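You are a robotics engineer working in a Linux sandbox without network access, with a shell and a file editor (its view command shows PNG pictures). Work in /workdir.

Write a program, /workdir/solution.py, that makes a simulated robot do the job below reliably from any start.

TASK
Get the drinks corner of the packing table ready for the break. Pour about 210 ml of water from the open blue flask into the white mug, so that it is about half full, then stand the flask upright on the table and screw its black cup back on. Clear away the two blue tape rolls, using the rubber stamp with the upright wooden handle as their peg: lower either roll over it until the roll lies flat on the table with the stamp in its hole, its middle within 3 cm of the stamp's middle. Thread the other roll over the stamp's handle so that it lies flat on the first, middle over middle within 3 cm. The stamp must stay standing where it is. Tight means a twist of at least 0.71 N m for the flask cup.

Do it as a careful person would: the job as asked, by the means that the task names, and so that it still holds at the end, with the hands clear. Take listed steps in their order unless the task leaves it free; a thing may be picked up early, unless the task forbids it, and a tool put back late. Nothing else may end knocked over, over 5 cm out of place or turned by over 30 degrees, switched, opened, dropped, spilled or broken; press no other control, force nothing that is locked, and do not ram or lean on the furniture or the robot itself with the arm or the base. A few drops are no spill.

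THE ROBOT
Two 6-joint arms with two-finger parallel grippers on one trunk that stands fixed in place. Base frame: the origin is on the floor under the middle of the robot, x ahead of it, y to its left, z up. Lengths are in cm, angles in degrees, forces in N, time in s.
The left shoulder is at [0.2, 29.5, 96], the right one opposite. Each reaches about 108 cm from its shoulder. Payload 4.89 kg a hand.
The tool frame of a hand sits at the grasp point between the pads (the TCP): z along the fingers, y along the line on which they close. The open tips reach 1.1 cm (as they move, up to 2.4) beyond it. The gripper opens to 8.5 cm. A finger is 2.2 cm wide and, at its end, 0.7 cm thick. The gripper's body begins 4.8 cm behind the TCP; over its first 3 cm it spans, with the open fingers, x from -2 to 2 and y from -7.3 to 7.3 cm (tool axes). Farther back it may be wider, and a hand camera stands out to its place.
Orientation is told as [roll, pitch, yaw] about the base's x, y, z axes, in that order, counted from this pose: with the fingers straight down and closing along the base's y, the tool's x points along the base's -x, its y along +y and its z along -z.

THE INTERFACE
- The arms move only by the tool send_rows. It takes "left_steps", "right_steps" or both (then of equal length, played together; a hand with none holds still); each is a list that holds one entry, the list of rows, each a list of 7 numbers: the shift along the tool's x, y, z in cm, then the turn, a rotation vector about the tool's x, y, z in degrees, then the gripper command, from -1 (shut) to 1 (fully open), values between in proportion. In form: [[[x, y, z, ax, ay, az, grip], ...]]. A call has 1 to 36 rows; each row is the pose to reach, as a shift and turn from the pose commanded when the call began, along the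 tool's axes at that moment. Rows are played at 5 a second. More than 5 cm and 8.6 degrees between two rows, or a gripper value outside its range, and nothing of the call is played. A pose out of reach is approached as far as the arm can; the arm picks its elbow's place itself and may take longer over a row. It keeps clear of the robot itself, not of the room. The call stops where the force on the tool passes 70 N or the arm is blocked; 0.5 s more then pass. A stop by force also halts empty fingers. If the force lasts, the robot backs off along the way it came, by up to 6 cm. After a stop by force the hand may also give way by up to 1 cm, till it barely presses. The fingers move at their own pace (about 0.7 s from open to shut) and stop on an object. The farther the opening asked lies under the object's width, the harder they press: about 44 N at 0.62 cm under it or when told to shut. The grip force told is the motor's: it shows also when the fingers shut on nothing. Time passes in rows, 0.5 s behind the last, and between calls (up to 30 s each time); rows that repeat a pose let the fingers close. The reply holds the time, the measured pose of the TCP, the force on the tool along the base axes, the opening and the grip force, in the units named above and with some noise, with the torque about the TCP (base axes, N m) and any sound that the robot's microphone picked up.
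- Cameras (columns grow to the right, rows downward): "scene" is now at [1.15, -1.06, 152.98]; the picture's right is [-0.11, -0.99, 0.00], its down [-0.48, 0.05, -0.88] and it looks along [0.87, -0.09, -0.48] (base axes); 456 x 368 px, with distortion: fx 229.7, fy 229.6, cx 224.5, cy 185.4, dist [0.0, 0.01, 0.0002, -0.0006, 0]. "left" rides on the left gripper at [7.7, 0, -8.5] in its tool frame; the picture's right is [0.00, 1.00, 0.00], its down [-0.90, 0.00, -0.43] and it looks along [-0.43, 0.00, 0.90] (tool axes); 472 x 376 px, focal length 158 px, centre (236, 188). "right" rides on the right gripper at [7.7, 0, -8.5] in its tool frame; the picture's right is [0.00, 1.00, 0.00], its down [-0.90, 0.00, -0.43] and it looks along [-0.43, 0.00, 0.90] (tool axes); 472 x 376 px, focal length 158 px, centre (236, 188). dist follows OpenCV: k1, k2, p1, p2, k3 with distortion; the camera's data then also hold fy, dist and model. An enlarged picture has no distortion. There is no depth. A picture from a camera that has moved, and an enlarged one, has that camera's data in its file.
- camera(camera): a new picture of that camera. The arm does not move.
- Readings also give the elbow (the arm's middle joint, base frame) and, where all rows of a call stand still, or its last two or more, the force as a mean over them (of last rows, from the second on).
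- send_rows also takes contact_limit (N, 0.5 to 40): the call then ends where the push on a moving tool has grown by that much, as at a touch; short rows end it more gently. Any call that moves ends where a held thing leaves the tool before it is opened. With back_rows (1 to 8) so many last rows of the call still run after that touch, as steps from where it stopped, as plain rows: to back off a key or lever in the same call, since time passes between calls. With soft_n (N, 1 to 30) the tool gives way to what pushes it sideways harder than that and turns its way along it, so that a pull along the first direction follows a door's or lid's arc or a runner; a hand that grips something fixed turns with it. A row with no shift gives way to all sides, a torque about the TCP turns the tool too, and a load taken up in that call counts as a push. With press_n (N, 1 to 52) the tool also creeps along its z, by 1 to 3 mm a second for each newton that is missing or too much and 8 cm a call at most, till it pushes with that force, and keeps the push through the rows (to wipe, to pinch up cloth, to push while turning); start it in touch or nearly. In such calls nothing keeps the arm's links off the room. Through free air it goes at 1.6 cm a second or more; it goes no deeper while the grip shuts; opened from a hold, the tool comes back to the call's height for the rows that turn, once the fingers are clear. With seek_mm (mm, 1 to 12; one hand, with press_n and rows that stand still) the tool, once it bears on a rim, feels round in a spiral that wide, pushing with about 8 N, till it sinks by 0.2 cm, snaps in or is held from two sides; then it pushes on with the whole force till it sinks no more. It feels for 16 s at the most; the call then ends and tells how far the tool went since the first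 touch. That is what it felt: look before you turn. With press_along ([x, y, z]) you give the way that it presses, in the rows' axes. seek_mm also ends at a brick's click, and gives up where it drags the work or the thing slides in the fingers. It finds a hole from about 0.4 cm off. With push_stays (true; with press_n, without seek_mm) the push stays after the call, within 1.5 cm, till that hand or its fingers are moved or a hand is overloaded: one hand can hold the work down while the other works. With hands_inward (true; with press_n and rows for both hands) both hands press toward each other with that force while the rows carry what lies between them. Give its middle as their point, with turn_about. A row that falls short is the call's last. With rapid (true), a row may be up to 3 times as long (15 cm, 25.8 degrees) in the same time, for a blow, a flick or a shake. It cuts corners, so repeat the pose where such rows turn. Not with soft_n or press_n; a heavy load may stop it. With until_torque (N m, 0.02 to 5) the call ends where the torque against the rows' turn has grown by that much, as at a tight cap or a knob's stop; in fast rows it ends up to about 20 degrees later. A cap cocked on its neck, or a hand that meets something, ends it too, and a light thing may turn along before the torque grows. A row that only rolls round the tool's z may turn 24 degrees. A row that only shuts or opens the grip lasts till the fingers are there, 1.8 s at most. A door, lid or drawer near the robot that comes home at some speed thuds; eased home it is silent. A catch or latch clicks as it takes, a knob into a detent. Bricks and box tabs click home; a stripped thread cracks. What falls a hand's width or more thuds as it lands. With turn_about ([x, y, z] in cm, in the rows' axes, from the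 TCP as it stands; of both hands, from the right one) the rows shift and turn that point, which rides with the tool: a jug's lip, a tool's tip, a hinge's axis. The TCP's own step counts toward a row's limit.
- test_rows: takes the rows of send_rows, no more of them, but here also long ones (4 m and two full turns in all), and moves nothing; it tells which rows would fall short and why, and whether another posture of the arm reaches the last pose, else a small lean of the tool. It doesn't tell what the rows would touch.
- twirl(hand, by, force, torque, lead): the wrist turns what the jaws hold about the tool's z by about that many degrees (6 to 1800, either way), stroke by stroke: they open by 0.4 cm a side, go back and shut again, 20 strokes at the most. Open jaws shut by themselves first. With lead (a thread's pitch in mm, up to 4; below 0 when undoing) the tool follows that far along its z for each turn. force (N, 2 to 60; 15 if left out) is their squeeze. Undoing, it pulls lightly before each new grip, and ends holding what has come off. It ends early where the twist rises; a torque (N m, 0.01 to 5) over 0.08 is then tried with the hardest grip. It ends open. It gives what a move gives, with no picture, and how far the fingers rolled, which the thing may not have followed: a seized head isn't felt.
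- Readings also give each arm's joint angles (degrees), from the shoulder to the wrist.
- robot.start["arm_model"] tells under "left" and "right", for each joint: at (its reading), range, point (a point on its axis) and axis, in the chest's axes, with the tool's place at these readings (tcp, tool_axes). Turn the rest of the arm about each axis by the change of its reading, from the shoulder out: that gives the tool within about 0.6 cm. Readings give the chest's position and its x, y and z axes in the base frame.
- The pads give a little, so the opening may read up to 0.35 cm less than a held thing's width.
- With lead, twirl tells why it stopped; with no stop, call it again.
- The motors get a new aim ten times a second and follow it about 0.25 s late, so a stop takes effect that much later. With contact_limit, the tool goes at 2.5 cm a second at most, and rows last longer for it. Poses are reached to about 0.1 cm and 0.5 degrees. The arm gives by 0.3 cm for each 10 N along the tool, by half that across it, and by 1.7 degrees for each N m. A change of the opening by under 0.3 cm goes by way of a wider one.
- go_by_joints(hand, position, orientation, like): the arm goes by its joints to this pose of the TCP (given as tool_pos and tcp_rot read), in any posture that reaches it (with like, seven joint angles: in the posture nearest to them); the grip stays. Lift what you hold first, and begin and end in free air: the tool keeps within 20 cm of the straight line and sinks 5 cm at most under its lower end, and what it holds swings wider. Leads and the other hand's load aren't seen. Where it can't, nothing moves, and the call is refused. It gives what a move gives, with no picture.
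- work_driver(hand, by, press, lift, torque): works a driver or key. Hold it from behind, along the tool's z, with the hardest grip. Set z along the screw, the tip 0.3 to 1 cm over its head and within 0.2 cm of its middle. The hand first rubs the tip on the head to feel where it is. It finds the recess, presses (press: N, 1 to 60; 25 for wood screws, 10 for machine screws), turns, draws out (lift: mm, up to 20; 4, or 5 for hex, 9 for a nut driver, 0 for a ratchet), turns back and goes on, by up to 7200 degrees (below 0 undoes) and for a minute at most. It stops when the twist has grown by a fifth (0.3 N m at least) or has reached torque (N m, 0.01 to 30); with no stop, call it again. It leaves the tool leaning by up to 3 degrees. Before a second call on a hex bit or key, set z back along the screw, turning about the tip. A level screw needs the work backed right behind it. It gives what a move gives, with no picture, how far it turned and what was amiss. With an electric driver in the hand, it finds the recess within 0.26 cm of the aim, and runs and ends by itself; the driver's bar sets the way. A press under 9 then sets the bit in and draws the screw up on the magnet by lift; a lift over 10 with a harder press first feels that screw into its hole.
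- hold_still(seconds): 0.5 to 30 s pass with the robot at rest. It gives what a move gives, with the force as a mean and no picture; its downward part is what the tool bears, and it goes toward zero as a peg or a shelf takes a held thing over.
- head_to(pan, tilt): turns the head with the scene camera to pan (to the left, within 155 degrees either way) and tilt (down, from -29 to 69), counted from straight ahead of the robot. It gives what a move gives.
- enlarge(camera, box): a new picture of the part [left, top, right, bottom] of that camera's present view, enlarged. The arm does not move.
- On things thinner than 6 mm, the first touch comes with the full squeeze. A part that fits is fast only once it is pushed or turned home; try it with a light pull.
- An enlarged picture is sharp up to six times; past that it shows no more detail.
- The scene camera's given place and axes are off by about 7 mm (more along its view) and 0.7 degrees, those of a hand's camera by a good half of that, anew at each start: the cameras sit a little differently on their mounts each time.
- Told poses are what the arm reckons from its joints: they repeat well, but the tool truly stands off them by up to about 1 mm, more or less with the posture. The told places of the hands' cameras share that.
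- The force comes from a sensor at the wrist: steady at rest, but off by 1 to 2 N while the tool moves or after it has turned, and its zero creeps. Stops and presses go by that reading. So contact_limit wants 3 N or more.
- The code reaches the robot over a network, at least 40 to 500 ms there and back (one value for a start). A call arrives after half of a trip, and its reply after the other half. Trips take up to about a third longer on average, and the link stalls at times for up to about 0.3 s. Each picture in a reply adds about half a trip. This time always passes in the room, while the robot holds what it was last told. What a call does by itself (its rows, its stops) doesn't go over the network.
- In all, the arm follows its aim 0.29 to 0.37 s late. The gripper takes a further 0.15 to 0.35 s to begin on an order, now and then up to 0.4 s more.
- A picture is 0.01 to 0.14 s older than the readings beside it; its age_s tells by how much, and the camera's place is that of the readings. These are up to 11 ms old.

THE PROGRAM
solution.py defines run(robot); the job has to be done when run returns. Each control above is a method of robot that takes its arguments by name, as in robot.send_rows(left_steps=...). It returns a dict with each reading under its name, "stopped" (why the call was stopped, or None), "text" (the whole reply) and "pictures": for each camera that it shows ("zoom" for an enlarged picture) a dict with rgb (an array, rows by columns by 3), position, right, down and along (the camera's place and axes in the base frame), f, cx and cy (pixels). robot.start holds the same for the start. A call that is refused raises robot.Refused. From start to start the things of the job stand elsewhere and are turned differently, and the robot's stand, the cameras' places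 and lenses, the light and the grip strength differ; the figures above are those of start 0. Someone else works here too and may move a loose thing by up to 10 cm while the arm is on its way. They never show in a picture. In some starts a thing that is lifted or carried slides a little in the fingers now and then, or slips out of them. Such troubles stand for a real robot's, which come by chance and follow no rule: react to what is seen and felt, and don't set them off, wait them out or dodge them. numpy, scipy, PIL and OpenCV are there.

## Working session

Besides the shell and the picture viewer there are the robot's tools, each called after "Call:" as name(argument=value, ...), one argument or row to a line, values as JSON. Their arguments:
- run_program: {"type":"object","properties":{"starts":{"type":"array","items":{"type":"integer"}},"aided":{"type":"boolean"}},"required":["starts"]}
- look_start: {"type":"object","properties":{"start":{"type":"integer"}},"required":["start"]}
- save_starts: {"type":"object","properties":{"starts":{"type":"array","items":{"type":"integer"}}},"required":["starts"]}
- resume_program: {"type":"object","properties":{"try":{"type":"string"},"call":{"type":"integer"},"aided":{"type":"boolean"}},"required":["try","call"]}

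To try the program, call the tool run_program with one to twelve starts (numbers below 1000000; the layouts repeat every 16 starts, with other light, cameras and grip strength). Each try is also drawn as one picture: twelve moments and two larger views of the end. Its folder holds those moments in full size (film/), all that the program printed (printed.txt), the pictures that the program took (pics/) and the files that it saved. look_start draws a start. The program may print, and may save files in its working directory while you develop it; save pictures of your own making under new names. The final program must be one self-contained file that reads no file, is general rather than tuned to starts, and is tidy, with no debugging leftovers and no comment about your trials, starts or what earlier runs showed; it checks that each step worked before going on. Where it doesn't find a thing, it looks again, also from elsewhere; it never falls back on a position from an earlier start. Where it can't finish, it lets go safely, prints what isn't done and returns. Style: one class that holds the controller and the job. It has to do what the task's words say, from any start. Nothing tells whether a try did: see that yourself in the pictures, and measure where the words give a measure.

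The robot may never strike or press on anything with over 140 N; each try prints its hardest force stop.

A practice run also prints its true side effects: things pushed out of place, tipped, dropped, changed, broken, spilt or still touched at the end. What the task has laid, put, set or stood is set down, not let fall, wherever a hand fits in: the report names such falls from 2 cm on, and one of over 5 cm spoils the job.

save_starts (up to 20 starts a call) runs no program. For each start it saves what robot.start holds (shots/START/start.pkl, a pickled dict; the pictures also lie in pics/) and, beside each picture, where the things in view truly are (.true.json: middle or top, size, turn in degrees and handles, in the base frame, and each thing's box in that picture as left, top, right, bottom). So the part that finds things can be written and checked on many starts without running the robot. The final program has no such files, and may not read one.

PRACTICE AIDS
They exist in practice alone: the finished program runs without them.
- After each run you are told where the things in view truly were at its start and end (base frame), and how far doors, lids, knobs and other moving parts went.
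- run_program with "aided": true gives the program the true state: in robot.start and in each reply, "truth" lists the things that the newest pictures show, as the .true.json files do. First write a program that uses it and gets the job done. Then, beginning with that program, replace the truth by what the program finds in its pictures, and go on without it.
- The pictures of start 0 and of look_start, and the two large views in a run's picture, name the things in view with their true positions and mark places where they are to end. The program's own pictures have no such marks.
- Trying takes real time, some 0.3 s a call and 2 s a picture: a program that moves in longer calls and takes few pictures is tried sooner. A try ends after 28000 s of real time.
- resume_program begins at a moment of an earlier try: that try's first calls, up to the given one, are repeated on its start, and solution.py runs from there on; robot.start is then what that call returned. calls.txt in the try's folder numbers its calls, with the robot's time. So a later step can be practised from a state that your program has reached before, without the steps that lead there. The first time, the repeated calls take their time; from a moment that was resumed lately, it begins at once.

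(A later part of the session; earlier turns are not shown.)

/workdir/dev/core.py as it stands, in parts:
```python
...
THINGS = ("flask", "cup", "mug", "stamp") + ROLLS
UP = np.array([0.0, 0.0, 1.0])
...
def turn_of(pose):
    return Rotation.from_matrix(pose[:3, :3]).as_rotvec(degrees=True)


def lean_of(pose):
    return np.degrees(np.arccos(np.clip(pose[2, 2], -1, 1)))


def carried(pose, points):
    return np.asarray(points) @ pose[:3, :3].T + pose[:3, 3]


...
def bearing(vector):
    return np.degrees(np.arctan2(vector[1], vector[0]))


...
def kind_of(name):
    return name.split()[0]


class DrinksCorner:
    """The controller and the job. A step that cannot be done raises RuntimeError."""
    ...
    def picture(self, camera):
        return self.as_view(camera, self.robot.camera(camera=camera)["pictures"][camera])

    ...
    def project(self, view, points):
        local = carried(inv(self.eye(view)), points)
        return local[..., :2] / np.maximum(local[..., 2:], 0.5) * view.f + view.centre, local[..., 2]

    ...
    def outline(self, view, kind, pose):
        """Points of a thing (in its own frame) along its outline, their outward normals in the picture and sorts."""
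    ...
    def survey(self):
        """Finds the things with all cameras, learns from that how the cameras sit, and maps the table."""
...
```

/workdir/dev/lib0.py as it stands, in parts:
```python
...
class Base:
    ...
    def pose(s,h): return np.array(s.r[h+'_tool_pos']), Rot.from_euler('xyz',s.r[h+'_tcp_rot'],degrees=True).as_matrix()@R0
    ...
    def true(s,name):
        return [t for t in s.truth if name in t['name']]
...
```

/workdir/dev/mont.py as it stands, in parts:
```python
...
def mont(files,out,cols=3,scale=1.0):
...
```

```bash
cd /workdir && cat dev/p5.py && cat dev/build.sh && cat dev/off.py && cat dev/t1.py dev/t2.py
```

```text
    # ---------------------------------------------------------------- choosing grips and places

    def room_along(self, hand, poses, offsets, **options):
        """For each pose, the least clearance over its copies shifted by the offsets."""
        shifted = np.repeat(np.array(poses)[:, None], len(offsets), axis=1)
        shifted[..., :3, 3] += np.array(offsets)
        return self.clearance(hand, shifted.reshape(-1, 4, 4), **options).reshape(len(poses), -1).min(1)

    @staticmethod
    def drawn_back(grip, distance):
        """A side grip's pose, this far before the flask."""
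        return frame(-distance * heading(bearing(grip[:, 2]))) @ grip

    def flask_grip(self, hand, foot, heights=(12.0, 14.5), **options):
        """The roomiest grip round the body of the flask standing at foot, as (room, tool pose)."""
        outward = bearing(foot - self.base[hand])
        choices = list(product(range(-60, 61, 12), heights))
        grips = [hand_pose(foot + height * UP, outward + swing, SIDE_TILT) for swing, height in choices]
        ways = [self.drawn_back(grip, distance) for grip in grips for distance in (0, 5, 10)]
        room = self.clearance(hand, ways, ignore=["flask"], opening=OPEN, **options).reshape(-1, 3).min(1)
        best = np.argmax(np.minimum(room, 3.5) - [0.01 * abs(swing) + 0.3 * height for swing, height in choices])
        return room[best], grips[best]

    def top_grip(self, hand, foot, rise, **options):
        """The roomiest grip from above on the cup at foot, with a way in from rise above it, as (room, tool pose)."""
        outward = bearing(foot - self.base[hand])
        swings = np.arange(-90, 91, 30)
        grips = [hand_pose(foot + CUP_GRIP * UP, outward + swing) for swing in swings]
        room = self.room_along(hand, grips, [0 * UP, rise * UP], opening=OPEN, **options)
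        best = np.argmax(np.minimum(room, 4.0) - 0.005 * abs(swings))
        return room[best], grips[best]

    def roll_plans(self, name, level):
        """Ways to take a roll by its wall and lay it round the stamp, the best first.

        The hand leans along the wall, so that its knuckles pass beside the stamp's knob, and the inner finger
        comes to lie along the stamp's long side.
        """
        roll, stamp = self.things[name], self.things["stamp"]
        plans = []
        for hand, side, turn in product(HANDS, (-1, 1), ROLL_TURNS):
            grip = hand_pose((0, 4.5 * side, 2.3), 0, ROLL_TILT, turn) @ frame(-0.85 * UP)
            load = SimpleNamespace(name=name, pose=inv(grip))
            outward = bearing(roll[:3, 3] - self.base[hand])
            swings, skews = np.arange(-72, 73, 8), np.tile(np.arange(-24, 25, 8), 2)
            yaws = skews + np.repeat([0, 180], len(skews) // 2)
            picks = [frame(roll[:3, 3], UP * (outward + swing)) @ grip for swing in swings]
            seats = [stamp @ frame(2.5 * level * UP, UP * yaw) @ frame((0, 0.3 * side, 0)) for yaw in yaws]
            lays = [seat @ grip for seat in seats]
            passed = ["stamp", name] + [other for other in ROLLS if level]
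            pick_room = self.room_along(hand, picks, np.outer((0, 4, 9), UP), ignore=[name], opening=ROLL_OPENING)
            lay_room = self.room_along(hand, lays, np.outer((0, 5, ROLL_HOVER - 2.5 * level), UP),
                                       ignore=passed, opening=2.8, load=load)
            room = np.minimum(pick_room[:, None], lay_room)
            if turn:
                lay_swings = [bearing(lay[:, 2]) - bearing(lay[:3, 3] - self.base[hand]) for lay in lays]
                bias = 9 * np.sign(self.base[hand][1])
                room[np.outer(swings - bias, np.array(lay_swings) - bias) < 0] = -99
            merit = np.minimum(room, 3.5) - 0.008 * abs(swings)[:, None] - 0.03 * abs(skews)
            pick, lay = np.unravel_index(merit.argmax(), merit.shape)
            plans.append(SimpleNamespace(name=name, hand=hand, grip=picks[pick], seat=seats[lay], lay=lays[lay],
                                         room=room[pick, lay], merit=merit[pick, lay], debug=(side, turn, swings[pick], skews[lay])))
        return sorted(plans, key=lambda plan: -plan.merit)

    def closing_room(self, turner):
        """The least room that the two hands have for closing the flask where it stands."""
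        foot, holder = self.things["flask"][:3, 3], HANDS[turner == "left"]
        room, over = self.top_grip(turner, foot + CUP_SEAT * UP, 7.5, ignore=["flask", "cup"])
        if room > 0 and "cup" not in self.settled:
            room = min(room, self.top_grip(turner, self.things["cup"][:3, 3], 7, ignore=["cup"])[0])
        if room > 0:
            room = min(room, self.flask_grip(holder, foot, others=self.body(turner, [over], OPEN)[1][0][:31])[0])
        return room

    def flask_spot(self, hand):
        """A pose for the hand to stand the flask in, where it can be closed and is out of the rolls' way."""
        load = self.held.pop(hand)
        height = inv(load.pose)[2, 3]
        waiting = [name for name in ROLLS if name in self.things and name not in self.settled and "stamp" in self.things]
        self.things.pop("flask", None)
        sweeps = [[(plan.room, self.body(plan.hand, [plan.grip, plan.lay])[1])
                   for plan in self.roll_plans(name, 1) if plan.room > 0.3] for name in waiting]
        ys = [pose[1, 3] for pose in self.things.values()]
        spots = []
        for x, y in product(self.front + np.arange(7, 32, 3.5), np.arange(min(ys), max(ys), 3.5)):
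            spot = frame((x, y, self.table))
            ball = np.array([[x, y, self.table, SIZE["flask"][0]]])
            free = min(self.gap_to_things(ball)[0], self.gap_to_room(ball)[0])
            aside = min([max(min(3 * room, self.gap_to_thing(balls, "flask", spot).min()) for room, balls in plans)
                         for plans in sweeps if plans] + [10.0])
            if free > 2.5:
                spots.append((min(aside, 10) + 0.6 * min(free, 9) + 0.2 * min(x - self.front, 12), spot))
        options = []
        for merit, spot in sorted(spots, key=lambda entry: -entry[0]):
            self.things["flask"] = spot
            room, grip = self.flask_grip(hand, spot[:3, 3], [height])
            if room > 0.5 and "cup" in self.things and not self.closed:
                room = min(room, max(self.closing_room(turner) for turner in HANDS))
            if room > 0.5:
                options.append((merit + 3 * min(room, 3), grip))
            if len(options) == 12:
                break
        self.held[hand] = load
        if not options:
            raise RuntimeError("there is no good place for the flask")
        return max(options, key=lambda option: option[0])[1]

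    def pouring_pose(self, way, tilt):
        """The right tool's pose with the flask tilted toward the mug; from 60 degrees on, its lip is over the mug."""
        angle = np.radians(tilt)
        foot_drop = FLASK_HEIGHT * np.cos(angle) + (SIZE["flask"][0] - LIP_RADIUS) * np.sin(angle)
        height = max(SIZE["mug"][1] + 3.0, foot_drop + np.interp(tilt, (0, 30, 60), (10, 9, 4.5)))
        lip = np.array([-np.interp(tilt, (0, 60), (13, 1.6)), 0, height])
        spin = way.side * (90 - way.spin * np.sin(np.radians(min(1.25 * tilt, 90))))
        flask = (frame(self.things["mug"][:3, 3], UP * way.azimuth) @ frame(lip, (0, tilt, 0))
                 @ frame((-LIP_RADIUS, 0, -FLASK_HEIGHT), UP * spin))
        return flask @ inv(self.held["right"].pose)

    def vantages(self, hand, target, elevations, distances):
        """Tool poses whose camera sees the target clear of the fingers, the handiest first."""
        outward = bearing(target - self.base[hand])
        poses = []
        for distance, swing, elevation, slack in product(distances, (0, -15, 15, -30, 30, -50, 50), elevations, (8, -6)):
            turn = hand_pose((0, 0, 0), outward + swing, 90 - elevation - slack)
            eye = target - distance * heading(outward + swing, -elevation)
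            poses.append(frame(eye - carried(turn, HAND_CAMERA)) @ turn)
        return np.array(poses)

    def pouring_way(self):
        """How the right hand pours, and from where the left one can watch the water rise."""
        mug = self.things["mug"][:3, 3]
        posts = self.vantages("left", mug + 6 * UP, (54, 46, 62), (32, 40, 48, 56))
        posts = posts[self.clearance("left", posts) > 4]
        ways = []
        for side, spin, azimuth in product((1, -1), (20, 32), range(-170, -20, 12)):
            way = SimpleNamespace(side=side, spin=spin, azimuth=side * azimuth)
            way.poses = [self.pouring_pose(way, tilt) for tilt in (0, 25, 45, 60, 70, 78, 94, 87)]
            way.room = self.clearance("right", way.poses, ignore=["mug"]).min()
            way.merit = min(way.room, 3.0) - 0.01 * abs(way.azimuth + 100)
            if way.room > 0.6:
                ways.append(way)
        options = []
        for way in sorted(ways, key=lambda way: -way.merit)[:8]:
            balls = self.body("right", way.poses)[1]
            room = self.clearance("left", posts, others=balls.reshape(-1, 4))
            for rank, post in enumerate(posts[room > 3]):
                eye = carried(post, HAND_CAMERA)
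                wall = np.array([mug + MUG_BORE * heading(bearing(mug - eye) + angle) + height * UP
                                 for angle, height in product((-60, -30, 0, 30, 60), (2.5, 4.5))])
                seen = np.clip(self.gap_to_balls(self.sight_lines(eye, wall), balls[-1]).min(1) + 0.5, 0, 1.5) / 1.5
                options.append((way.merit + 4 * seen.mean() - 0.02 * norm(eye - mug) - 0.002 * rank, way, post, seen.mean()))
        if not options:
            raise RuntimeError("there is no room to pour")
        _, way, way.post, way.debug = max(options, key=lambda option: option[0])
        return way

cd /workdir/dev; cat p[0-9].py > core.py; python3 -c "import core"
import sys,pickle,glob,json,time; sys.path.insert(0,'/workdir/dev')
from core import *
from mont import mont
TRUTH={int(k):v for k,v in json.load(open('/workdir/dev/truth.json')).items()}
def blank(s=0,things=False):
    c=DrinksCorner(SimpleNamespace(start=pickle.load(open(f'/workdir/shots/{s%16}/start.pkl','rb'))))
    if things:
        c.things={n:frame((*TRUTH[s%16][n],90)) for n in THINGS}; c.front=TRUTH[s%16]['table'][0]-33.8
    return c
def put(c,h,pose):
    c.state[h+'_tool_pos']=pose[:3,3]; c.state[h+'_tcp_rot']=Rotation.from_matrix(pose[:3,:3]@np.diag([-1.,1,-1])).as_euler('xyz',degrees=True)
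np.set_printoptions(precision=2,suppress=True,linewidth=200)
from off import *
ims=[]
for s in range(16):
    c=blank(s); L=pickle.load(open(glob.glob(f'/workdir/runs/*_start{s+16}/log.pkl')[0],'rb'))
    V=[c.as_view('scene',p) for p in L if p['tag'].startswith('tile')]
    G=[frame((x,y,90)) for x in np.arange(53,108,9) for y in np.arange(-55,60,9)]
    t=time.time(); out=[]
    for kind in SIZE:
        F=[f for v in V for f in c.search(v,kind,G,UNCALIBRATED)]
        names=[n for n in THINGS if kind_of(n)==kind]
        d=lambda f,n: norm(f.pose[:2,3]-TRUTH[s][n])
        out.append(f"{kind} {[round(float(max([f.support for f in F if d(f,n)<4.5]+[0])),2) for n in names]} x{max([f.support for f in F if all(d(f,n)>4.5 for n in names)]+[0]):.2f}")
    print(s,' '.join(out),round(time.time()-t,1))
    X,Y=np.meshgrid(np.arange(108,44,-.25),np.arange(60,-60,-.25),indexing='ij'); P=np.stack([X,Y,X*0+90],-1); o=np.zeros(X.shape+(3,))
    for v in V:
        px,_=c.project(v,P); m=c.within(v,px)
        o[m]=np.stack([c.sample(v.rgb[...,k],px) for k in range(3)],-1)[m]
    sat=(o.max(2)-o.min(2))/(o.max(2)+15); o[(sat>.5)&~ndimage.binary_erosion(sat>.5)]=(255,0,0); ims.append(o.astype(np.uint8))
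mont(ims,'/tmp/m.png',4)
from off import *
for s in range(16):
    c=blank(s,True); L=pickle.load(open(glob.glob(f'/workdir/runs/*_start{s+16}/log.pkl')[0],'rb'))
    for h in HANDS: put(c,h,c.home(h))
    w=c.as_view('scene',L[0]); w.tiles=[c.as_view('scene',p) for p in L if p['tag'].startswith('tile')]
    f=c.front; c.find_front(w); df=c.front-f; c.front=f
    X,Y=np.meshgrid(np.arange(*AREA_X),np.arange(*AREA_Y),indexing='ij'); ty=TRUTH[s]['table'][1]
    c.clutter=ndimage.distance_transform_edt(~((X>f+3)&(X<f+33)&(Y>ty-3.5)))-.5
    t=time.time()
    room,g=c.flask_grip('right',c.things['flask'][:3,3])
    c.held['right']=SimpleNamespace(name='flask',pose=inv(g)@frame(c.things['flask'][:3,3],UP*bearing(g[:,2]))); c.state['right_opening']=7.4
    out=f"{s} df {df:.1f} grip {room:.1f} az{bearing(g[:,2]):.0f} h{g[2,3]-90:.0f}"
    try:
        w=c.pouring_way(); e=carried(w.post,HAND_CAMERA)-c.things['mug'][:3,3]; out+=f"| pour {w.side} {w.azimuth} {w.spin} room {w.room:.1f} seen {w.debug:.2f} eye {e.round()}"
    except RuntimeError as e: out+=str(e)
    try:
        g=c.flask_spot('right'); c.held={}; c.things['flask']=frame((*g[:2,3],90)); out+=f"| spot {g[:2,3].round()} close {[round(float(c.closing_room(h)),1) for h in HANDS]}"
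    except RuntimeError as e: out+=str(e)
    for n in ROLLS:
        P=c.roll_plans(n,int(n[-1])-1); out+=' | '+' '.join(f"{p.hand[0]}{p.room:.1f}" for p in [next(p for p in P if p.debug[1]==t) for t in (0,180)])
    print(out,round(time.time()-t,1))
```

```bash
cd /workdir && cat dev/lib0.py && cat solution.py && cat dev/measure.py && cat dev/tags.py dev/mont.py && cat dev/truth.json | python3 -c "
import json,sys
d=json.load(sys.stdin)
for k,v in d.items(): print(k,{a:[round(x,1) for x in b] for a,b in v.items()})
"; ls runs
```

```text
import numpy as np, pickle
from scipy.spatial.transform import Rotation as Rot
R0=np.diag([-1.,1,-1])
def rv(v): return Rot.from_rotvec(np.array(v,float),degrees=True).as_matrix()
def aim(az,tilt=0,roll=0): return rv([0,0,az])@rv([0,-tilt,0])@R0@rv([0,0,roll])
def proj(P,X):
    d=np.asarray(X,float)-P['position']; z=d@P['along']
    return np.stack([P['cx']+P['f']*(d@P['right'])/z, P['cy']+P['f']*(d@P['down'])/z],-1)
CAM=np.array([7.7,0,-8.5]); ALONG=np.array([-0.4305,0,0.9026])
class Base:
    def __init__(s,robot):
        s.robot=robot; s.r=robot.start; s.grip={h:(1 if s.r[h+'_gripper_force']<3 else -1) for h in('left','right')}; s.log=[]
    def pose(s,h): return np.array(s.r[h+'_tool_pos']), Rot.from_euler('xyz',s.r[h+'_tcp_rot'],degrees=True).as_matrix()@R0
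    def seg(s,a,b,v=4,w=7):
        d=np.array(b[0])-a[0]; t=Rot.from_matrix(a[1].T@b[1]).as_rotvec(degrees=True)
        n=int(max(1,np.ceil(np.linalg.norm(d)/v),np.ceil(np.linalg.norm(t)/w)))
        return [(a[0]+d*k/n,a[1]@rv(t*k/n)) for k in range(1,n+1)]
    def play(s,h,path,**kw):
        for i in range(0,len(path),36):
            p,R=s.pose(h)
            rows=[[*map(float,R.T@(q-p)),*map(float,Rot.from_matrix(R.T@Q).as_rotvec(degrees=True)),s.grip[h]] for q,Q in path[i:i+36]]
            s.r=s.robot.send_rows(**{h+'_steps':[rows]},**kw)
            if s.r['stopped']: print('STOP',s.r['stopped']); break
        return s.r
    def move(s,h,p,R=None,v=4,w=7,**kw):
        a=s.pose(h)
        return s.play(h,s.seg(a,(np.array(p,float),a[1] if R is None else R),v,w),**kw)
    def setgrip(s,h,g,n=2):
        s.grip[h]=g; s.r=s.robot.send_rows(**{h+'_steps':[[[0,0,0,0,0,0,g]]*n]}); return s.r
    def pic(s,c,tag=''):
        r=s.robot.camera(camera=c); P=r['pictures'][c]; s.truth=r.get('truth'); P.update(cam=c,tag=tag,truth=s.truth,state={k:v for k,v in s.r.items() if k not in('pictures','text')}); s.log.append(P); return P
    def zoom(s,P,X,rad,tag=''):
        u,v=proj(P,X); r=max(rad*P['f']/((np.array(X)-P['position'])@P['along']),31); H,W=P['rgb'].shape[:2]
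        box=[int(max(0,u-r*W/H)),int(max(0,v-r)),int(min(W,u+r*W/H)),int(min(H,v+r))]
        if box[2]-box[0]<20 or box[3]-box[1]<20: return
        r=s.robot.enlarge(camera=P['cam'],box=box); Z=r['pictures']['zoom']; Z.update(cam=P['cam'],tag=tag,truth=r.get('truth'),state=P['state']); s.log.append(Z); return Z
    def wait(s,t):
        s.r=s.robot.hold_still(seconds=t); return s.r
    def save(s): pickle.dump(s.log,open('log.pkl','wb'))
    def true(s,name):
        return [t for t in s.truth if name in t['name']]
    def viewpose(s,X,R,d):
        return np.array(X,float)-R@(CAM+ALONG*d)
    def show(s,h,tag=''):
        r=s.r; print(tag,r['time'],r[h+'_tool_pos'],r[h+'_tcp_rot'],'F',r.get(h+'_mean force',r[h+'_force']),'T',r[h+'_torque'],'open',r[h+'_opening'],r[h+'_gripper_force'],'q',r[h+'_joint angles'],{k:v for k,v in r.items() if not k.startswith(('left','right','chest','head','text','pict','truth','time')) and v is not None})
import sys; sys.path.insert(0,'/workdir/dev')
from lib0 import *
def run(robot):
    b=Base(robot)
    b.move('left',[35,50,130],R0); b.move('right',[35,-50,130],R0)
    b.r=robot.head_to(pan=0,tilt=38)
    P=b.pic('scene','wide')
    for y in (-33,0,33): b.zoom(P,(74,y,98),24,f'tile{y}')
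    b.move('left',[62,15,125],aim(-20)); P=b.pic('left','l'); b.zoom(P,(75,15,92),20,'lz')
    b.save()
import numpy as np, cv2, pickle, sys
from scipy.spatial.transform import Rotation as Rot
from scipy.optimize import least_squares
from scipy import ndimage as ndi
sys.path.insert(0,'dev'); from mont import mont
L=pickle.load(open('runs/005_start0/log.pkl','rb'))
A=np.linspace(0,2*np.pi,120,endpoint=False)
def lathe(*pr): return np.vstack([np.c_[r*np.cos(A),r*np.sin(A),A*0+z] for z,r in pr])
def box(a,b,z0,z1,c=.2): return np.array([(sx*(a-c)+c*np.cos(t),sy*(b-c)+c*np.sin(t),z) for sx in(-1,1) for sy in(-1,1) for z in (z0,z1) for t in A[::10]])
P0=dict(fr=3.75,fz0=1.3,fz1=18.6,fz2=19.2,fr2=3.4,nr=2.7,nz=25.0,to=5.5,th=2.45,ti=4.05,mr=4.1,mz=7.8,c0=3.62,cz1=1.6,c1=3.6,cz2=2.2,c2=3.45,c3=3.2,c4=3.05,cz4=6.4,c5=2.7,cz5=6.6,
 sa=2.75,sb=1.35,sz0=.3,sz1=1.9,kr=1.58,kz=6.8,kt=.95,kzt=7.9,kn=.7)
def shapes(p):
    p=type('o',(),p)
    return dict(flask=('blue',[(lathe((p.fz0,p.fr),(p.fz1,p.fr),(p.fz2,p.fr2)),1),(lathe((19,p.nr),(p.nz,p.nr)),1)]),
     tape=('blue',[(lathe((0,p.to),(p.th,p.to)),1),(lathe((p.th,p.ti)),-1)]),
     mug=('rim',[(lathe((p.mz,p.mr)),0)]),
     cup=('dark',[(lathe((0,p.c0),(p.cz1,p.c1)),1),(lathe((p.cz2,p.c2),(6,p.c3),(p.cz4,p.c4),(p.cz5,p.c5)),1)]),
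     stamp=('wood',[(box(p.sa,p.sb,p.sz0,p.sz1),1),(lathe((3.8,p.kn),(p.kz,p.kr),(p.kzt,p.kt)),1)]))
POS=dict(flask=(65.2,5,90),mug=(83.1,-28.6,90),cup=(63,15,90),stamp=(66.2,29.3,90),tape=(77.8,31.8,90))
def colour(rgb,k):
    im=cv2.GaussianBlur(rgb.astype(np.float32),(0,0),1.); r,g,b=im[...,0],im[...,1],im[...,2]; s=r+g+b+30
    return dict(blue=(b-r)/s*2,wood=(r-b)/s*2,dark=-np.log(s)*.6,rim=-np.log(r+10)*.6)[k]
def cam(P,m):
    R=np.c_[P['right'],P['down'],P['along']]; return P['position']+R@m[:3], R@Rot.from_rotvec(m[3:6],degrees=True).as_matrix()
def proj(P,m,X):
    c,R=cam(P,m); d=(X-c)@R; return d[:,:2]/d[:,2:]*P['f']*(1+m[6]/100)+[P['cx']-OFF,P['cy']-OFF], d[:,2]
OFF=float(sys.argv[1]) if len(sys.argv)>1 else .5
names=list(P0); cams=['scene','left','right']
def unpack(x):
    return dict(zip(names,x[:len(names)])),{c:x[len(names)+7*i:len(names)+7*i+7] for i,c in enumerate(cams)},{k:np.array(v)+[*x[len(names)+21+2*i:len(names)+23+2*i],0] for i,(k,v) in enumerate(POS.items())}
x0=np.r_[list(P0.values()),np.zeros(31)]; x=x0.copy()
V=[P for P in L if P['tag'] in POS]
for rng in [1.5,1,.5,.3,.2,.15]:
    p,M,pos=unpack(x); S=shapes(p); obs=[]
    for P in V:
        k=P['tag']; col,parts=S[k]; C=colour(P['rgb'],col); hs=[]
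        for X,sg in parts:
            uv,z=proj(P,M[P['cam']],X+pos[k]); hs.append((uv,z,cv2.convexHull(uv.astype(np.float32),returnPoints=False)[:,0]))
        if min(h[1].min() for h in hs)<3: continue
        for j,((X,sg),(uv,z,h)) in enumerate(zip(parts,hs)):
            h2=np.roll(h,-1); e=uv[h2]-uv[h]; l=np.linalg.norm(e,axis=1); cs=np.r_[0,np.cumsum(l)]; t=np.arange(0,cs[-1],6); i=np.searchsorted(cs,t,'right')-1; f=(t-cs[i])/l[i]
            u=uv[h[i]]+f[:,None]*e[i]; n=np.c_[e[i,1],-e[i,0]]/l[i,None]; n*=np.sign(((u-uv.mean(0))*n).sum(1))[:,None]
            f=f*z[h[i]]/(f*z[h[i]]+(1-f)*z[h2[i]])
            keep=np.ones(len(u),bool); sc=P['f']/z.mean()
            if sg>0:
                for j2,(uv2,_,hh) in enumerate(hs):
                    if j2!=j and parts[j2][1]>0: keep&=np.array([cv2.pointPolygonTest(uv2[hh].astype(np.float32),tuple(map(float,q)),True)<-3 for q in u])
            o=np.arange(-rng*sc,rng*sc,.25); g=u[:,None]+o[None,:,None]*n[:,None]
            def smp(d): q=g+d*n[:,None]; return ndi.map_coordinates(C,[q[...,1],q[...,0]],order=1,cval=np.nan)
            r=(smp(-1.5)-smp(1.5))*sg if sg else (smp(-.1*sc)+smp(0)+smp(.1*sc))/3-.5*(smp(.4*sc)+smp(-.4*sc))
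            keep&=~np.isnan(r).any(1); r=np.nan_to_num(r); b=r.argmax(1); keep&=(r.max(1)>.15)&(b>0)&(b<len(o)-1)
            obs.append((P,k,j,h[i][keep],h2[i][keep],f[keep],n[keep],g[np.arange(len(b)),b][keep],sc,u[keep]))
    def res(x):
        p,M,pos=unpack(x); S=shapes(p); out=[]
        for P,k,j,a,b,f,n,u,sc,_ in obs:
            X=S[k][1][j][0]; Y=X[a]+f[:,None]*(X[b]-X[a])+pos[k]
            out.append(((proj(P,M[P['cam']],Y)[0]-u)*n).sum(1)/sc)
        w=np.r_[np.ones(len(names))*.1,np.ones(21)*.02,np.ones(10)*1]
        return np.concatenate(out+[(x-x0)*w])
    s=least_squares(res,x,loss='cauchy',f_scale=rng/6,max_nfev=12); x=s.x; print(rng,len(s.fun),np.median(abs(s.fun)))
p,M,pos=unpack(x); print({k:round(float(v),2) for k,v in p.items()}); print({k:v.round(2) for k,v in M.items()}); print({k:v.round(2) for k,v in pos.items()})
ims={}
for P,k,j,a,b,f,n,u,sc,u0 in obs:
    im=ims.setdefault(id(P),P['rgb'].copy())
    for q in u0: cv2.circle(im,tuple(int(round(v)) for v in q),1,(255,255,0),-1)
mont([ims[id(L[i])] for i in [1,60,23,13,36,46,53,66]],'/tmp/m.png',4)
import pickle,sys
sys.path.insert(0,'/workdir/dev')
from mont import mont
L=pickle.load(open(sys.argv[1]+'/log.pkl','rb'))
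D={p['tag']:p for p in L}
mont([D[t]['rgb'] for t in sys.argv[3:]],'/tmp/m.png',int(sys.argv[2]))
import sys
from PIL import Image, ImageDraw
def mont(files,out,cols=3,scale=1.0):
    ims=[Image.open(f).convert('RGB') if isinstance(f,str) else Image.fromarray(f) for f in files]
    ims=[i.resize((int(i.width*scale),int(i.height*scale)),Image.LANCZOS) for i in ims]
    w=max(i.width for i in ims);h=max(i.height for i in ims)
    W=Image.new('RGB',(w*min(cols,len(ims)),h*((len(ims)+cols-1)//cols)))
    for k,i in enumerate(ims):
        W.paste(i,((k%cols)*w,(k//cols)*h))
        if isinstance(files[k],str): ImageDraw.Draw(W).text(((k%cols)*w+3,(k//cols)*h+3),files[k].replace('runs/','').replace('pics/','')[-36:],fill=(255,255,0))
    W.save(out)
if __name__=='__main__':
    mont(sys.argv[4:],sys.argv[1],int(sys.argv[2]),float(sys.argv[3]))
0 {'flask': [65.2, 5.0], 'mug': [82.1, -27.3], 'table': [87.8, 48.0], 'cup': [63.0, 15.0], 'stamp': [66.2, 29.3], 'roll 1': [77.8, 31.8], 'roll 2': [91.2, -5.9]}
1 {'flask': [61.0, -14.9], 'mug': [78.9, -31.8], 'table': [87.8, 43.0], 'cup': [63.0, 10.0], 'stamp': [71.0, 8.4], 'roll 1': [87.8, 16.3], 'roll 2': [89.3, -7.4]}
2 {'flask': [79.2, -18.8], 'mug': [83.8, -35.3], 'table': [92.8, 38.0], 'cup': [68.0, 5.0], 'stamp': [67.9, 24.3], 'roll 1': [89.3, 6.3], 'roll 2': [95.5, -13.2]}
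3 {'flask': [57.8, -9.0], 'mug': [64.1, -41.0], 'table': [87.8, 38.0], 'cup': [63.0, 5.0], 'stamp': [76.6, 17.2], 'roll 1': [89.1, 24.3], 'roll 2': [85.9, -15.6]}
4 {'flask': [68.5, -10.0], 'mug': [65.7, -23.9], 'table': [92.8, 43.0], 'cup': [68.0, 10.0], 'stamp': [75.3, 19.3], 'roll 1': [87.9, 12.2], 'roll 2': [93.2, -5.5]}
5 {'flask': [67.9, 0.3], 'mug': [60.0, -28.7], 'table': [87.8, 48.0], 'cup': [63.0, 15.0], 'stamp': [60.8, 36.1], 'roll 1': [84.5, 15.7], 'roll 2': [83.5, -0.3]}
6 {'flask': [75.2, 23.6], 'mug': [83.6, -43.0], 'table': [87.8, 43.0], 'cup': [63.0, 10.0], 'stamp': [86.4, 18.1], 'roll 1': [77.2, 7.6], 'roll 2': [84.1, -10.4]}
7 {'flask': [62.3, -10.4], 'mug': [71.5, -36.7], 'table': [87.8, 38.0], 'cup': [63.0, 5.0], 'stamp': [88.6, 19.1], 'roll 1': [83.0, 8.7], 'roll 2': [77.8, -14.8]}
8 {'flask': [74.2, -14.5], 'mug': [70.2, -41.3], 'table': [92.8, 38.0], 'cup': [68.0, 5.0], 'stamp': [88.7, 0.4], 'roll 1': [91.0, 18.8], 'roll 2': [89.1, -14.8]}
9 {'flask': [78.9, 7.3], 'mug': [57.7, -39.2], 'table': [87.8, 43.0], 'cup': [63.0, 10.0], 'stamp': [76.6, 16.2], 'roll 1': [85.2, 28.4], 'roll 2': [90.1, -7.0]}
10 {'flask': [73.3, -6.3], 'mug': [71.0, -21.9], 'table': [87.8, 38.0], 'cup': [63.0, 5.0], 'stamp': [76.9, 17.2], 'roll 1': [93.1, 0.3], 'roll 2': [94.5, -15.7]}
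11 {'flask': [75.9, -5.2], 'mug': [71.8, -20.9], 'table': [87.8, 38.0], 'cup': [63.0, 5.0], 'stamp': [70.7, 26.8], 'roll 1': [85.1, 13.5], 'roll 2': [84.2, -29.0]}
12 {'flask': [65.0, -6.3], 'mug': [79.5, -30.9], 'table': [87.8, 43.0], 'cup': [63.0, 10.0], 'stamp': [78.9, 31.4], 'roll 1': [89.3, 27.5], 'roll 2': [96.7, -11.1]}
13 {'flask': [58.5, 21.1], 'mug': [67.8, -26.2], 'table': [87.8, 43.0], 'cup': [63.0, 10.0], 'stamp': [87.7, 22.5], 'roll 1': [82.1, 11.0], 'roll 2': [90.1, -10.8]}
14 {'flask': [67.7, -2.4], 'mug': [61.8, -29.9], 'table': [87.8, 43.0], 'cup': [63.0, 10.0], 'stamp': [81.7, 33.1], 'roll 1': [84.5, 11.4], 'roll 2': [82.6, -7.2]}
15 {'flask': [67.3, -7.9], 'mug': [85.6, -25.3], 'table': [87.8, 43.0], 'cup': [63.0, 10.0], 'stamp': [64.8, 25.7], 'roll 1': [86.2, 27.0], 'roll 2': [87.0, -6.5]}
002_start1
003_start0
004_start0
005_start0
006_start0
007_start0
008_start0
009_start16
009_start17
009_start18
009_start19
010_start20
010_start21
010_start22
010_start23
010_start24
010_start25
010_start26
010_start27
010_start28
010_start29
010_start30
010_start31
```

View /workdir/start0/pics/000_scene.png

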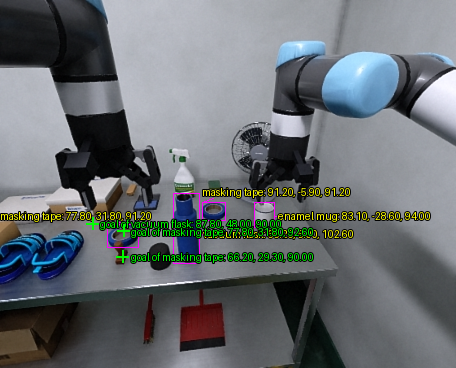

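```bash
cd /workdir && cat > dev/dbg.py <<'E'
import sys,pickle,time,functools,traceback; sys.path.insert(0,'/workdir/dev')
import core
from core import *
np.set_printoptions(precision=2,suppress=True,linewidth=200)
def ps(p): return f"{p[:3,3].round(2)} lean {lean_of(p):.1f}"
class Spy:
    def __init__(s,robot):
        s.r=robot; s.start=robot.start; s.Refused=robot.Refused; s.n=0; s.truth=robot.start.get('truth'); s.t=robot.start.get('time',0); s.pics=[]
    def __getattr__(s,k):
        f=getattr(s.r,k)
        def g(**kw):
            r=f(**kw); s.n+=1; s.t=r.get('time',s.t)
            if r.get('truth') and r.get('pictures'): s.truth=r['truth']
            for c,p in r.get('pictures',{}).items(): p['n']=s.n; p['cam']=kw.get('camera'); p['truth']=r.get('truth'); s.pics.append(p)
            if r.get('stopped'): print(f"   [{s.n}] {k} STOP {r['stopped'][:110]}")
            snd={a:b for a,b in r.items() if 'sound' in a and b}
            if snd: print(f"   [{s.n}] SOUND {snd}")
            return r
        return g
class Dbg(DrinksCorner):
    def __init__(s,robot):
        super().__init__(Spy(robot)); s.fits=[]; s.depth=0; s.snaps={}
    def say(s,*a): print(f"[{s.robot.n} {s.robot.t:.0f}s]"+' '*s.depth,*a)
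    @staticmethod
    def as_view(camera,picture):
        v=DrinksCorner.as_view(camera,picture); v.n=picture.get('n'); v.truth=picture.get('truth'); return v
    def note(s,name,f,tag=''):
        if f is None: s.say(tag,name,'NOT SEEN'); return
        pts=s.outline(f.view,kind_of(name),f.pose)[0]; s.fits.append((f.view.n,name,s.project(f.view,carried(f.pose,pts))[0],f.pose,f.support))
        e=''
        key={'flask':'vacuum flask','mug':'enamel mug','roll':'masking tape','stamp':'stamp','cup':'cup'}[kind_of(name)]
        T=[t for t in (f.view.truth or []) if t['name'].endswith(key)]
        if T:
            mid=carried(f.pose,UP*{'flask':12.65,'mug':4,'roll':1.25,'stamp':3.95,'cup':3.3}[kind_of(name)])
            e='err %s'%min([mid-np.array(t.get('middle',t.get('top'))) for t in T],key=norm).round(2)
        s.say(tag,name,f.view.camera,ps(f.pose),f"yaw {bearing(f.pose[:,0]):.0f} sup {f.support:.2f}",e)
    def confirm(s,name,wide,guess,*a,**k):
        f=super().confirm(name,wide,guess,*a,**k); s.note(name,f,'confirm'); return f
    def snapshot(s):
        s.snaps[s.robot.n]=pickle.dumps({k:v for k,v in s.__dict__.items() if k not in('robot','fits','snaps','state','depth')}|{'state':{k:v for k,v in s.state.items() if k!='pictures'}})
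    def save(s):
        pickle.dump(dict(pics=s.robot.pics,fits=s.fits,snaps=s.snaps,mount=s.mount),open('log.pkl','wb'))
def traced(name):
    f=getattr(Dbg,name)
    @functools.wraps(f)
    def g(s,*a,**k):
        s.snapshot(); t=time.process_time()
        s.say('>',name,*[ps(x) if isinstance(x,np.ndarray) and x.shape==(4,4) else x if isinstance(x,(str,int,float)) else '' for x in a]); s.depth+=1
        try: return f(s,*a,**k)
        except RuntimeError as e:
            if not hasattr(e,'told'): s.say('!!',name,e); e.told=1
            raise
        finally: s.depth-=1
    setattr(Dbg,name,g)
for n in 'travel find survey calibrate review flask_spot pouring_way serve_water close_flask stack_rolls lay_roll take_flask pour stand_flask take_cup cap_flask tighten recover set_down take'.split():
    if hasattr(Dbg,n): traced(n)
def go(robot,body,resume=None):
    keep=sys.stdout; sys.stdout=open('out.txt','w',buffering=1)
    if resume:
        robot.start.setdefault('arm_model',pickle.load(open('/workdir/shots/0/start.pkl','rb'))['arm_model'])
        if 'chest position' not in robot.start: robot.start.update(robot.hold_still(seconds=.5))
    c=Dbg(robot)
    if resume:
        st=c.state; c.__dict__.update(pickle.loads(pickle.load(open(f'/workdir/runs/{resume[0]}/log.pkl','rb'))['snaps'][resume[1]])); c.state=st; c.robot.n=resume[1]
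    try: body(c)
    except Exception: traceback.print_exc(file=sys.stdout)
    finally: c.say('END cpu',round(time.process_time())); c.snapshot(); c.save(); sys.stdout=keep
E
cat > dev/show.py <<'E'
import sys,pickle,glob,cv2; sys.path.insert(0,'/workdir/dev')
from mont import mont
def load(k): return pickle.load(open(sorted(glob.glob(f'/workdir/runs/*{k}/log.pkl'))[-1],'rb'))
def drawn(L,n,over=True):
    im=[p for p in L['pics'] if p['n']==n][0]['rgb'].copy()
    for m,name,px,*_ in L['fits']:
        if m==n and over:
            for q in px[::2]: cv2.circle(im,tuple(int(round(max(-999,min(999,v)))) for v in q),1,(255,255,0),-1)
    cv2.putText(im,str(n),(3,14),0,.5,(255,0,0),2); return im
if __name__=='__main__':
    L=load(sys.argv[1]); mont([drawn(L,abs(int(n)),int(n)>0) for n in sys.argv[4:]],'/tmp/m.png',int(sys.argv[2]),float(sys.argv[3]))
E
cat > solution.py <<'E'
import sys; sys.path.insert(0,'/workdir/dev')
from dbg import *
def body(c):
    c.survey()
    import json; T=json.load(open('/workdir/dev/truth.json'))
    k=min(T,key=lambda k:norm(c.things['flask'][:2,3]-T[k]['flask'])+norm(c.things['mug'][:2,3]-T[k]['mug']))
    print('RESULT',k,'table',round(c.table,2),'front',round(c.front-T[k]['table'][0]+33.8,1),' '.join(f"{n}{min([p[:2,3]-T[k][m] for m in THINGS if kind_of(m)==kind_of(n)],key=norm)}" for n,p in c.things.items()))
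    print('MOUNT',{k:(v[:3,3],turn_of(v)) for k,v in c.mount.items()})
def run(robot): go(robot,body)
E
sh dev/build.sh; python3 -c "
import json;print(json.load(open('/workdir/shots/0/pics/000_scene.true.json')))" 2>/dev/null | head -c 1500; ls shots/0 shots/0/pics
```

```text
{'time_s': 0.0, 'things': [{'name': 'vacuum flask', 'centre': [65.2, 5.0, 102.6], 'size': [7.6, 7.6, 25.3], 'yaw': -88.0, 'tilt': 0, 'foot_top_z': [90.0, 115.3], 'box': [173, 193, 199, 263]}, {'name': 'enamel mug', 'centre': [83.1, -28.6, 94.0], 'size': [11.8, 8.6, 8.0], 'yaw': -52.0, 'tilt': 0, 'foot_top_z': [90.0, 98.0], 'handles': [[86.6, -33.1, 95.1]], 'box': [254, 202, 274, 227]}, {'name': 'packing table top', 'top': [87.8, 48.0, 90.0], 'size': [189.0, 67.6], 'yaw': -90.0}, {'name': 'masking tape', 'centre': [77.8, 31.8, 91.2], 'size': [11.2, 11.2, 2.5], 'yaw': -110.0, 'tilt': 0, 'foot_top_z': [90.0, 92.5], 'box': [107, 224, 138, 247]}, {'name': 'masking tape', 'centre': [91.2, -5.9, 91.2], 'size': [11.2, 11.2, 2.5], 'yaw': -98.0, 'tilt': 0, 'foot_top_z': [90.0, 92.5], 'box': [202, 202, 225, 220]}]}
shots/0:
pics
start.pkl

shots/0/pics:
000_left.json
000_left.png
000_left.true.json
000_right.json
000_right.png
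000_right.true.json
000_scene.json
000_scene.png
000_scene.true.json
```

Call:
run_program(
  starts=[0,17,18],
  aided=true,
)

```text
start 0: the program ran to its end; ended at 9 s after 9 calls; force stops 0; side effects: none; picture: runs/011_start0/film.png
truly, at the start (base frame, cm): vacuum flask middle [65.2, 5.0, 102.6], turned -88.0 degrees; enamel mug middle [83.1, -28.6, 94.0], turned -52.0 degrees; packing table top top [87.8, 48.0, 90.0], turned -90.0 degrees; masking tape middle [77.8, 31.8, 91.2], turned -110.0 degrees; masking tape middle [91.2, -5.9, 91.2], turned -98.0 degrees
truly, at the end (base frame, cm): vacuum flask middle [65.2, 5.0, 102.6], turned -88.0 degrees; enamel mug middle [83.1, -28.6, 94.0], turned -52.0 degrees; packing table top top [87.8, 48.0, 90.0], turned -90.0 degrees; masking tape middle [77.8, 31.8, 91.2], turned -110.0 degrees; masking tape middle [91.2, -5.9, 91.2], turned -98.0 degrees

start 17: the program ran to its end; ended at 10 s after 9 calls; force stops 0; side effects: none; picture: runs/011_start17/film.png
truly, at the start (base frame, cm): vacuum flask middle [61.0, -14.9, 102.6], turned 174.0 degrees; enamel mug middle [79.3, -30.3, 94.0], turned 74.0 degrees; packing table top top [87.8, 43.0, 90.0], turned -90.0 degrees; masking tape middle [87.8, 16.3, 91.2], turned -119.0 degrees; masking tape middle [89.3, -7.4, 91.2], turned -173.0 degrees; flask cup middle [63.0, 10.0, 93.3], turned 180.0 degrees
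truly, at the end (base frame, cm): vacuum flask middle [61.0, -14.9, 102.6], turned 174.0 degrees; enamel mug middle [79.3, -30.3, 94.0], turned 74.0 degrees; packing table top top [87.8, 43.0, 90.0], turned -90.0 degrees; masking tape middle [87.8, 16.3, 91.2], turned -119.0 degrees; masking tape middle [89.3, -7.4, 91.2], turned -173.0 degrees

start 18: the program ran to its end; ended at 10 s after 9 calls; force stops 0; side effects: none; picture: runs/011_start18/film.png
truly, at the start (base frame, cm): vacuum flask middle [79.2, -18.8, 102.6], turned -73.0 degrees; enamel mug middle [85.1, -34.3, 94.0], turned 37.0 degrees; packing table top top [92.8, 38.0, 90.0], turned -90.0 degrees; masking tape middle [89.3, 6.3, 91.2], turned 91.0 degrees; masking tape middle [95.5, -13.2, 91.2], turned -75.0 degrees
truly, at the end (base frame, cm): vacuum flask middle [79.2, -18.8, 102.6], turned -73.0 degrees; enamel mug middle [85.1, -34.3, 94.0], turned 37.0 degrees; packing table top top [92.8, 38.0, 90.0], turned -90.0 degrees; masking tape middle [89.3, 6.3, 91.2], turned 91.0 degrees; masking tape middle [95.5, -13.2, 91.2], turned -75.0 degrees
```

```bash
cd /workdir && cat runs/011_start0/out.txt; sed -i "s/t.get('middle',t.get('top'))/t['centre']/" dev/dbg.py
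```

```text
[0 0s] > survey
[0 0s]  > travel left [ 35.    49.99 130.  ] lean 180.0
[1 3s]  > travel right [ 35.   -50.01 130.  ] lean 180.0
Traceback (most recent call last):
  File "/workdir/dev/dbg.py", line 65, in go
    try: body(c)
         ~~~~^^^
  File "solution.py", line 4, in body
    c.survey()
    ~~~~~~~~^^
  File "/workdir/dev/dbg.py", line 49, in g
    try: return f(s,*a,**k)
                ~^^^^^^^^^^
  File "/workdir/dev/core.py", line 596, in survey
    note_all(overview)
    ~~~~~~~~^^^^^^^^^^
  File "/workdir/dev/core.py", line 590, in note_all
    if name in self.things else self.discover(name, wide, UNCALIBRATED))
                                ~~~~~~~~~~~~~^^^^^^^^^^^^^^^^^^^^^^^^^^
  File "/workdir/dev/core.py", line 509, in discover
    found = self.confirm(name, wide, self.upright(found.pose), spread, least=0.66)
  File "/workdir/dev/dbg.py", line 38, in confirm
    f=super().confirm(name,wide,guess,*a,**k); s.note(name,f,'confirm'); return f
                                               ~~~~~~^^^^^^^^^^^^^^^^^^
  File "/workdir/dev/dbg.py", line 35, in note
    e='err %s'%min([mid-np.array(t.get('middle',t.get('top'))) for t in T],key=norm).round(2)
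                    ~~~^~~~~~~~~~~~~~~~~~~~~~~~~~~~~~~~~~~~~~~
TypeError: unsupported operand type(s) for -: 'float' and 'NoneType'
[9 8s] END cpu 1
```

Call:
run_program(
  starts=[18],
  aided=true,
)

```text
start 18: the program ran to its end; ended at 61 s after 82 calls; force stops 0; side effects: none; picture: runs/012_start18/film.png
truly, at the start (base frame, cm): vacuum flask middle [79.2, -18.8, 102.6], turned -73.0 degrees; enamel mug middle [85.1, -34.3, 94.0], turned 37.0 degrees; packing table top top [92.8, 38.0, 90.0], turned -90.0 degrees; masking tape middle [89.3, 6.3, 91.2], turned 91.0 degrees; masking tape middle [95.5, -13.2, 91.2], turned -75.0 degrees
truly, at the end (base frame, cm): vacuum flask middle [79.2, -18.8, 102.6], turned -73.0 degrees; enamel mug middle [85.1, -34.3, 94.0], turned 37.0 degrees; packing table top top [92.8, 38.0, 90.0], turned -90.0 degrees; masking tape middle [89.3, 6.3, 91.2], turned 91.0 degrees; masking tape middle [95.5, -13.2, 91.2], turned -75.0 degrees
truly, parts that move: sandal strap turns from 0 (shut) to 125 (open) degrees: -0 at the start, -0 to -0 on the way, -0 at the end; sandal strap turns from 0 (shut) to 125 (open) degrees: -0 at the start, -0 to -0 on the way, -0 at the end; desk fan vanes turns from 0 (shut) to 180 (open) degrees: 0 at the start, 0 to 0 on the way, 0 at the end; desk fan speed dial turns from 0 (shut) to 120 (open) degrees: 0 at the start, 0 to 0 on the way, 0 at the end; sandal strap turns from 0 (shut) to 125 (open) degrees: -0 at the start, -0 to -0 on the way, -0 at the end
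```

```bash
cd /workdir && cat runs/012_start18/out.txt
```

```text
[0 0s] > survey
[0 0s]  > travel left [ 35.    50.   129.99] lean 180.0
[1 3s]  > travel right [ 35.   -50.   129.99] lean 180.0
[9 8s]  confirm flask scene [ 79.21 -18.15  89.05] lean 0.2 yaw -0 sup 0.77 err [-0.01  0.61 -0.9 ]
[10 8s]  confirm cup scene [67.62  5.57 89.33] lean 0.1 yaw -0 sup 1.00 
[11 8s]  confirm mug scene [ 82.68 -33.93  90.2 ] lean 0.6 yaw -0 sup 0.84 err [-2.46  0.37  0.2 ]
[12 8s]  confirm stamp scene [67.54 25.02 89.01] lean 0.2 yaw 1 sup 0.75 
[13 8s]  confirm roll 1 scene [88.97  7.14 89.27] lean 0.3 yaw -0 sup 1.00 err [-0.34  0.83 -0.68]
[14 8s]  confirm roll 2 scene [ 95.26 -12.34  89.28] lean 0.2 yaw 0 sup 0.90 err [-0.24  0.86 -0.67]
[14 8s]  > travel left [ 72.4   27.32 112.  ] lean 165.0
[18 21s]  confirm flask NOT SEEN
[19 21s]  confirm cup NOT SEEN
[20 21s]  confirm mug NOT SEEN
[21 21s]  confirm stamp NOT SEEN
[22 21s]  confirm roll 1 left [89.08  6.39 90.09] lean 0.4 yaw 0 sup 0.93 err [-0.21  0.08  0.14]
[23 21s]  confirm roll 2 left [ 95.17 -13.05  89.89] lean 0.4 yaw 0 sup 0.80 err [-0.33  0.14 -0.06]
[23 21s]  > travel left [ 58.31   8.71 124.  ] lean 160.0
[27 26s]  confirm flask left [ 78.77 -19.01  89.93] lean 0.4 yaw -0 sup 0.80 err [-0.35 -0.21 -0.02]
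[28 26s]  confirm cup left [67.73  4.93 90.26] lean 0.1 yaw -0 sup 0.98 err [-0.27 -0.06  0.26]
[29 26s]  confirm mug NOT SEEN
[30 26s]  confirm stamp left [68.13 24.51 89.45] lean 0.8 yaw 2 sup 0.82 err [ 0.26  0.17 -0.5 ]
[31 26s]  confirm roll 1 left [89.08  6.03 89.98] lean 0.2 yaw 0 sup 1.00 err [-0.22 -0.26  0.03]
[32 26s]  confirm roll 2 left [ 94.98 -13.46  90.05] lean 0.2 yaw 0 sup 0.99 err [-0.52 -0.25  0.1 ]
[32 26s]  > travel left [ 51.08  -8.91 112.  ] lean 165.0
[36 31s]  confirm flask NOT SEEN
[37 31s]  confirm cup left [68.04  4.72 90.11] lean 0.4 yaw 0 sup 0.94 err [ 0.03 -0.26  0.11]
[38 31s]  confirm mug left [ 83.24 -35.34  90.75] lean 1.0 yaw -0 sup 1.00 err [-1.9  -0.98  0.75]
[39 31s]  confirm stamp NOT SEEN
[40 31s]  confirm roll 1 left [89.38  5.87 90.05] lean 0.4 yaw 0 sup 1.00 err [ 0.08 -0.42  0.1 ]
[41 31s]  confirm roll 2 left [ 95.38 -13.69  90.26] lean 0.3 yaw 0 sup 0.70 err [-0.12 -0.48  0.31]
[41 31s]  > travel left [ 35.    50.   129.99] lean 180.0
[42 37s]  > travel right [ 72.4  -27.32 120.  ] lean 165.0
[46 42s]  confirm flask right [ 78.78 -19.16  89.05] lean 0.1 yaw -0 sup 0.74 err [-0.42 -0.35 -0.9 ]
[47 42s]  confirm cup right [67.57  4.63 89.36] lean 0.1 yaw -0 sup 0.94 err [-0.44 -0.37 -0.64]
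[48 42s]  confirm mug right [ 83.53 -35.4   89.5 ] lean 0.2 yaw -0 sup 0.85 err [-1.58 -1.1  -0.5 ]
[49 42s]  confirm stamp NOT SEEN
[50 42s]  confirm roll 1 NOT SEEN
[51 42s]  confirm roll 2 right [ 95.1  -13.4   89.27] lean 0.0 yaw 0 sup 0.91 err [-0.4  -0.19 -0.68]
[51 42s]  > travel right [ 58.31  -8.71 124.  ] lean 160.0
[55 47s]  confirm flask right [ 79.09 -18.42  89.1 ] lean 0.0 yaw -0 sup 0.82 err [-0.11  0.38 -0.85]
[56 47s]  confirm cup right [67.82  5.34 89.35] lean 0.1 yaw -0 sup 1.00 err [-0.19  0.34 -0.65]
[57 47s]  confirm mug right [ 83.61 -34.64  89.73] lean 0.5 yaw 0 sup 0.97 err [-1.53 -0.33 -0.27]
[58 47s]  confirm stamp right [67.73 24.81 89.09] lean 0.2 yaw -0 sup 0.95 
[59 47s]  confirm roll 1 right [89.09  6.69 89.39] lean 0.2 yaw 0 sup 1.00 err [-0.22  0.39 -0.56]
[60 47s]  confirm roll 2 NOT SEEN
[60 47s]  > travel right [ 51.08   8.91 112.  ] lean 165.0
[64 52s]  confirm flask NOT SEEN
[65 52s]  confirm cup right [68.19  5.57 89.59] lean 0.1 yaw -0 sup 1.00 err [ 0.19  0.57 -0.41]
[66 52s]  confirm mug right [ 83.43 -33.68  90.21] lean 0.7 yaw 0 sup 0.81 err [-1.7   0.65  0.21]
[67 52s]  confirm stamp right [68.24 24.98 89.25] lean 0.1 yaw 0 sup 0.95 err [ 0.33  0.69 -0.7 ]
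[68 52s]  confirm roll 1 right [89.5   6.91 89.62] lean 0.3 yaw 0 sup 1.00 err [ 0.19  0.62 -0.33]
[69 52s]  confirm roll 2 NOT SEEN
[69 52s]  > travel right [ 35.   -50.   129.99] lean 180.0
[70 58s]  > calibrate 
[70 58s]  > find
[70 58s]   > travel left [ 35.    50.   129.99] lean 180.0
[71 59s]   > travel right [ 35.   -50.   129.99] lean 180.0
[71 59s]   > review
[73 59s]    confirm flask scene [ 79.17 -18.93  89.97] lean 0.0 yaw -0 sup 0.77 err [-0.03 -0.13  0.02]
[74 59s]    confirm cup scene [68.1   4.84 89.96] lean 0.0 yaw -0 sup 1.00 
[75 59s]    confirm mug scene [ 83.91 -35.29  89.97] lean 0.0 yaw 0 sup 0.61 err [-1.19 -0.99 -0.03]
[76 59s]    confirm stamp scene [67.87 24.1  89.96] lean 0.0 yaw 0 sup 0.72 
[77 59s]    confirm roll 1 scene [89.36  6.19 89.97] lean 0.0 yaw 0 sup 0.98 err [ 0.06 -0.11  0.02]
[78 59s]    confirm roll 2 scene [ 95.53 -13.3   89.97] lean 0.0 yaw 0 sup 0.89 err [ 0.03 -0.1   0.02]
RESULT 2 table 89.97 front -0.2 flask[ 0.   -0.12] cup[ 0.07 -0.15] mug[ 0.18 -0.06] stamp[ 0.02 -0.17] roll 1[ 0.05 -0.13] roll 2[ 0.03 -0.11]
MOUNT {'left': (array([-0.33, -0.16,  0.32]), array([-0.32,  0.65, -0.12])), 'right': (array([-0.58,  0.56, -0.44]), array([0.2 , 0.01, 0.2 ])), 'scene': (array([-0.01, -0.67,  0.1 ]), array([0.06, 0.49, 0.3 ]))}
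[82 59s] END cpu 10
```

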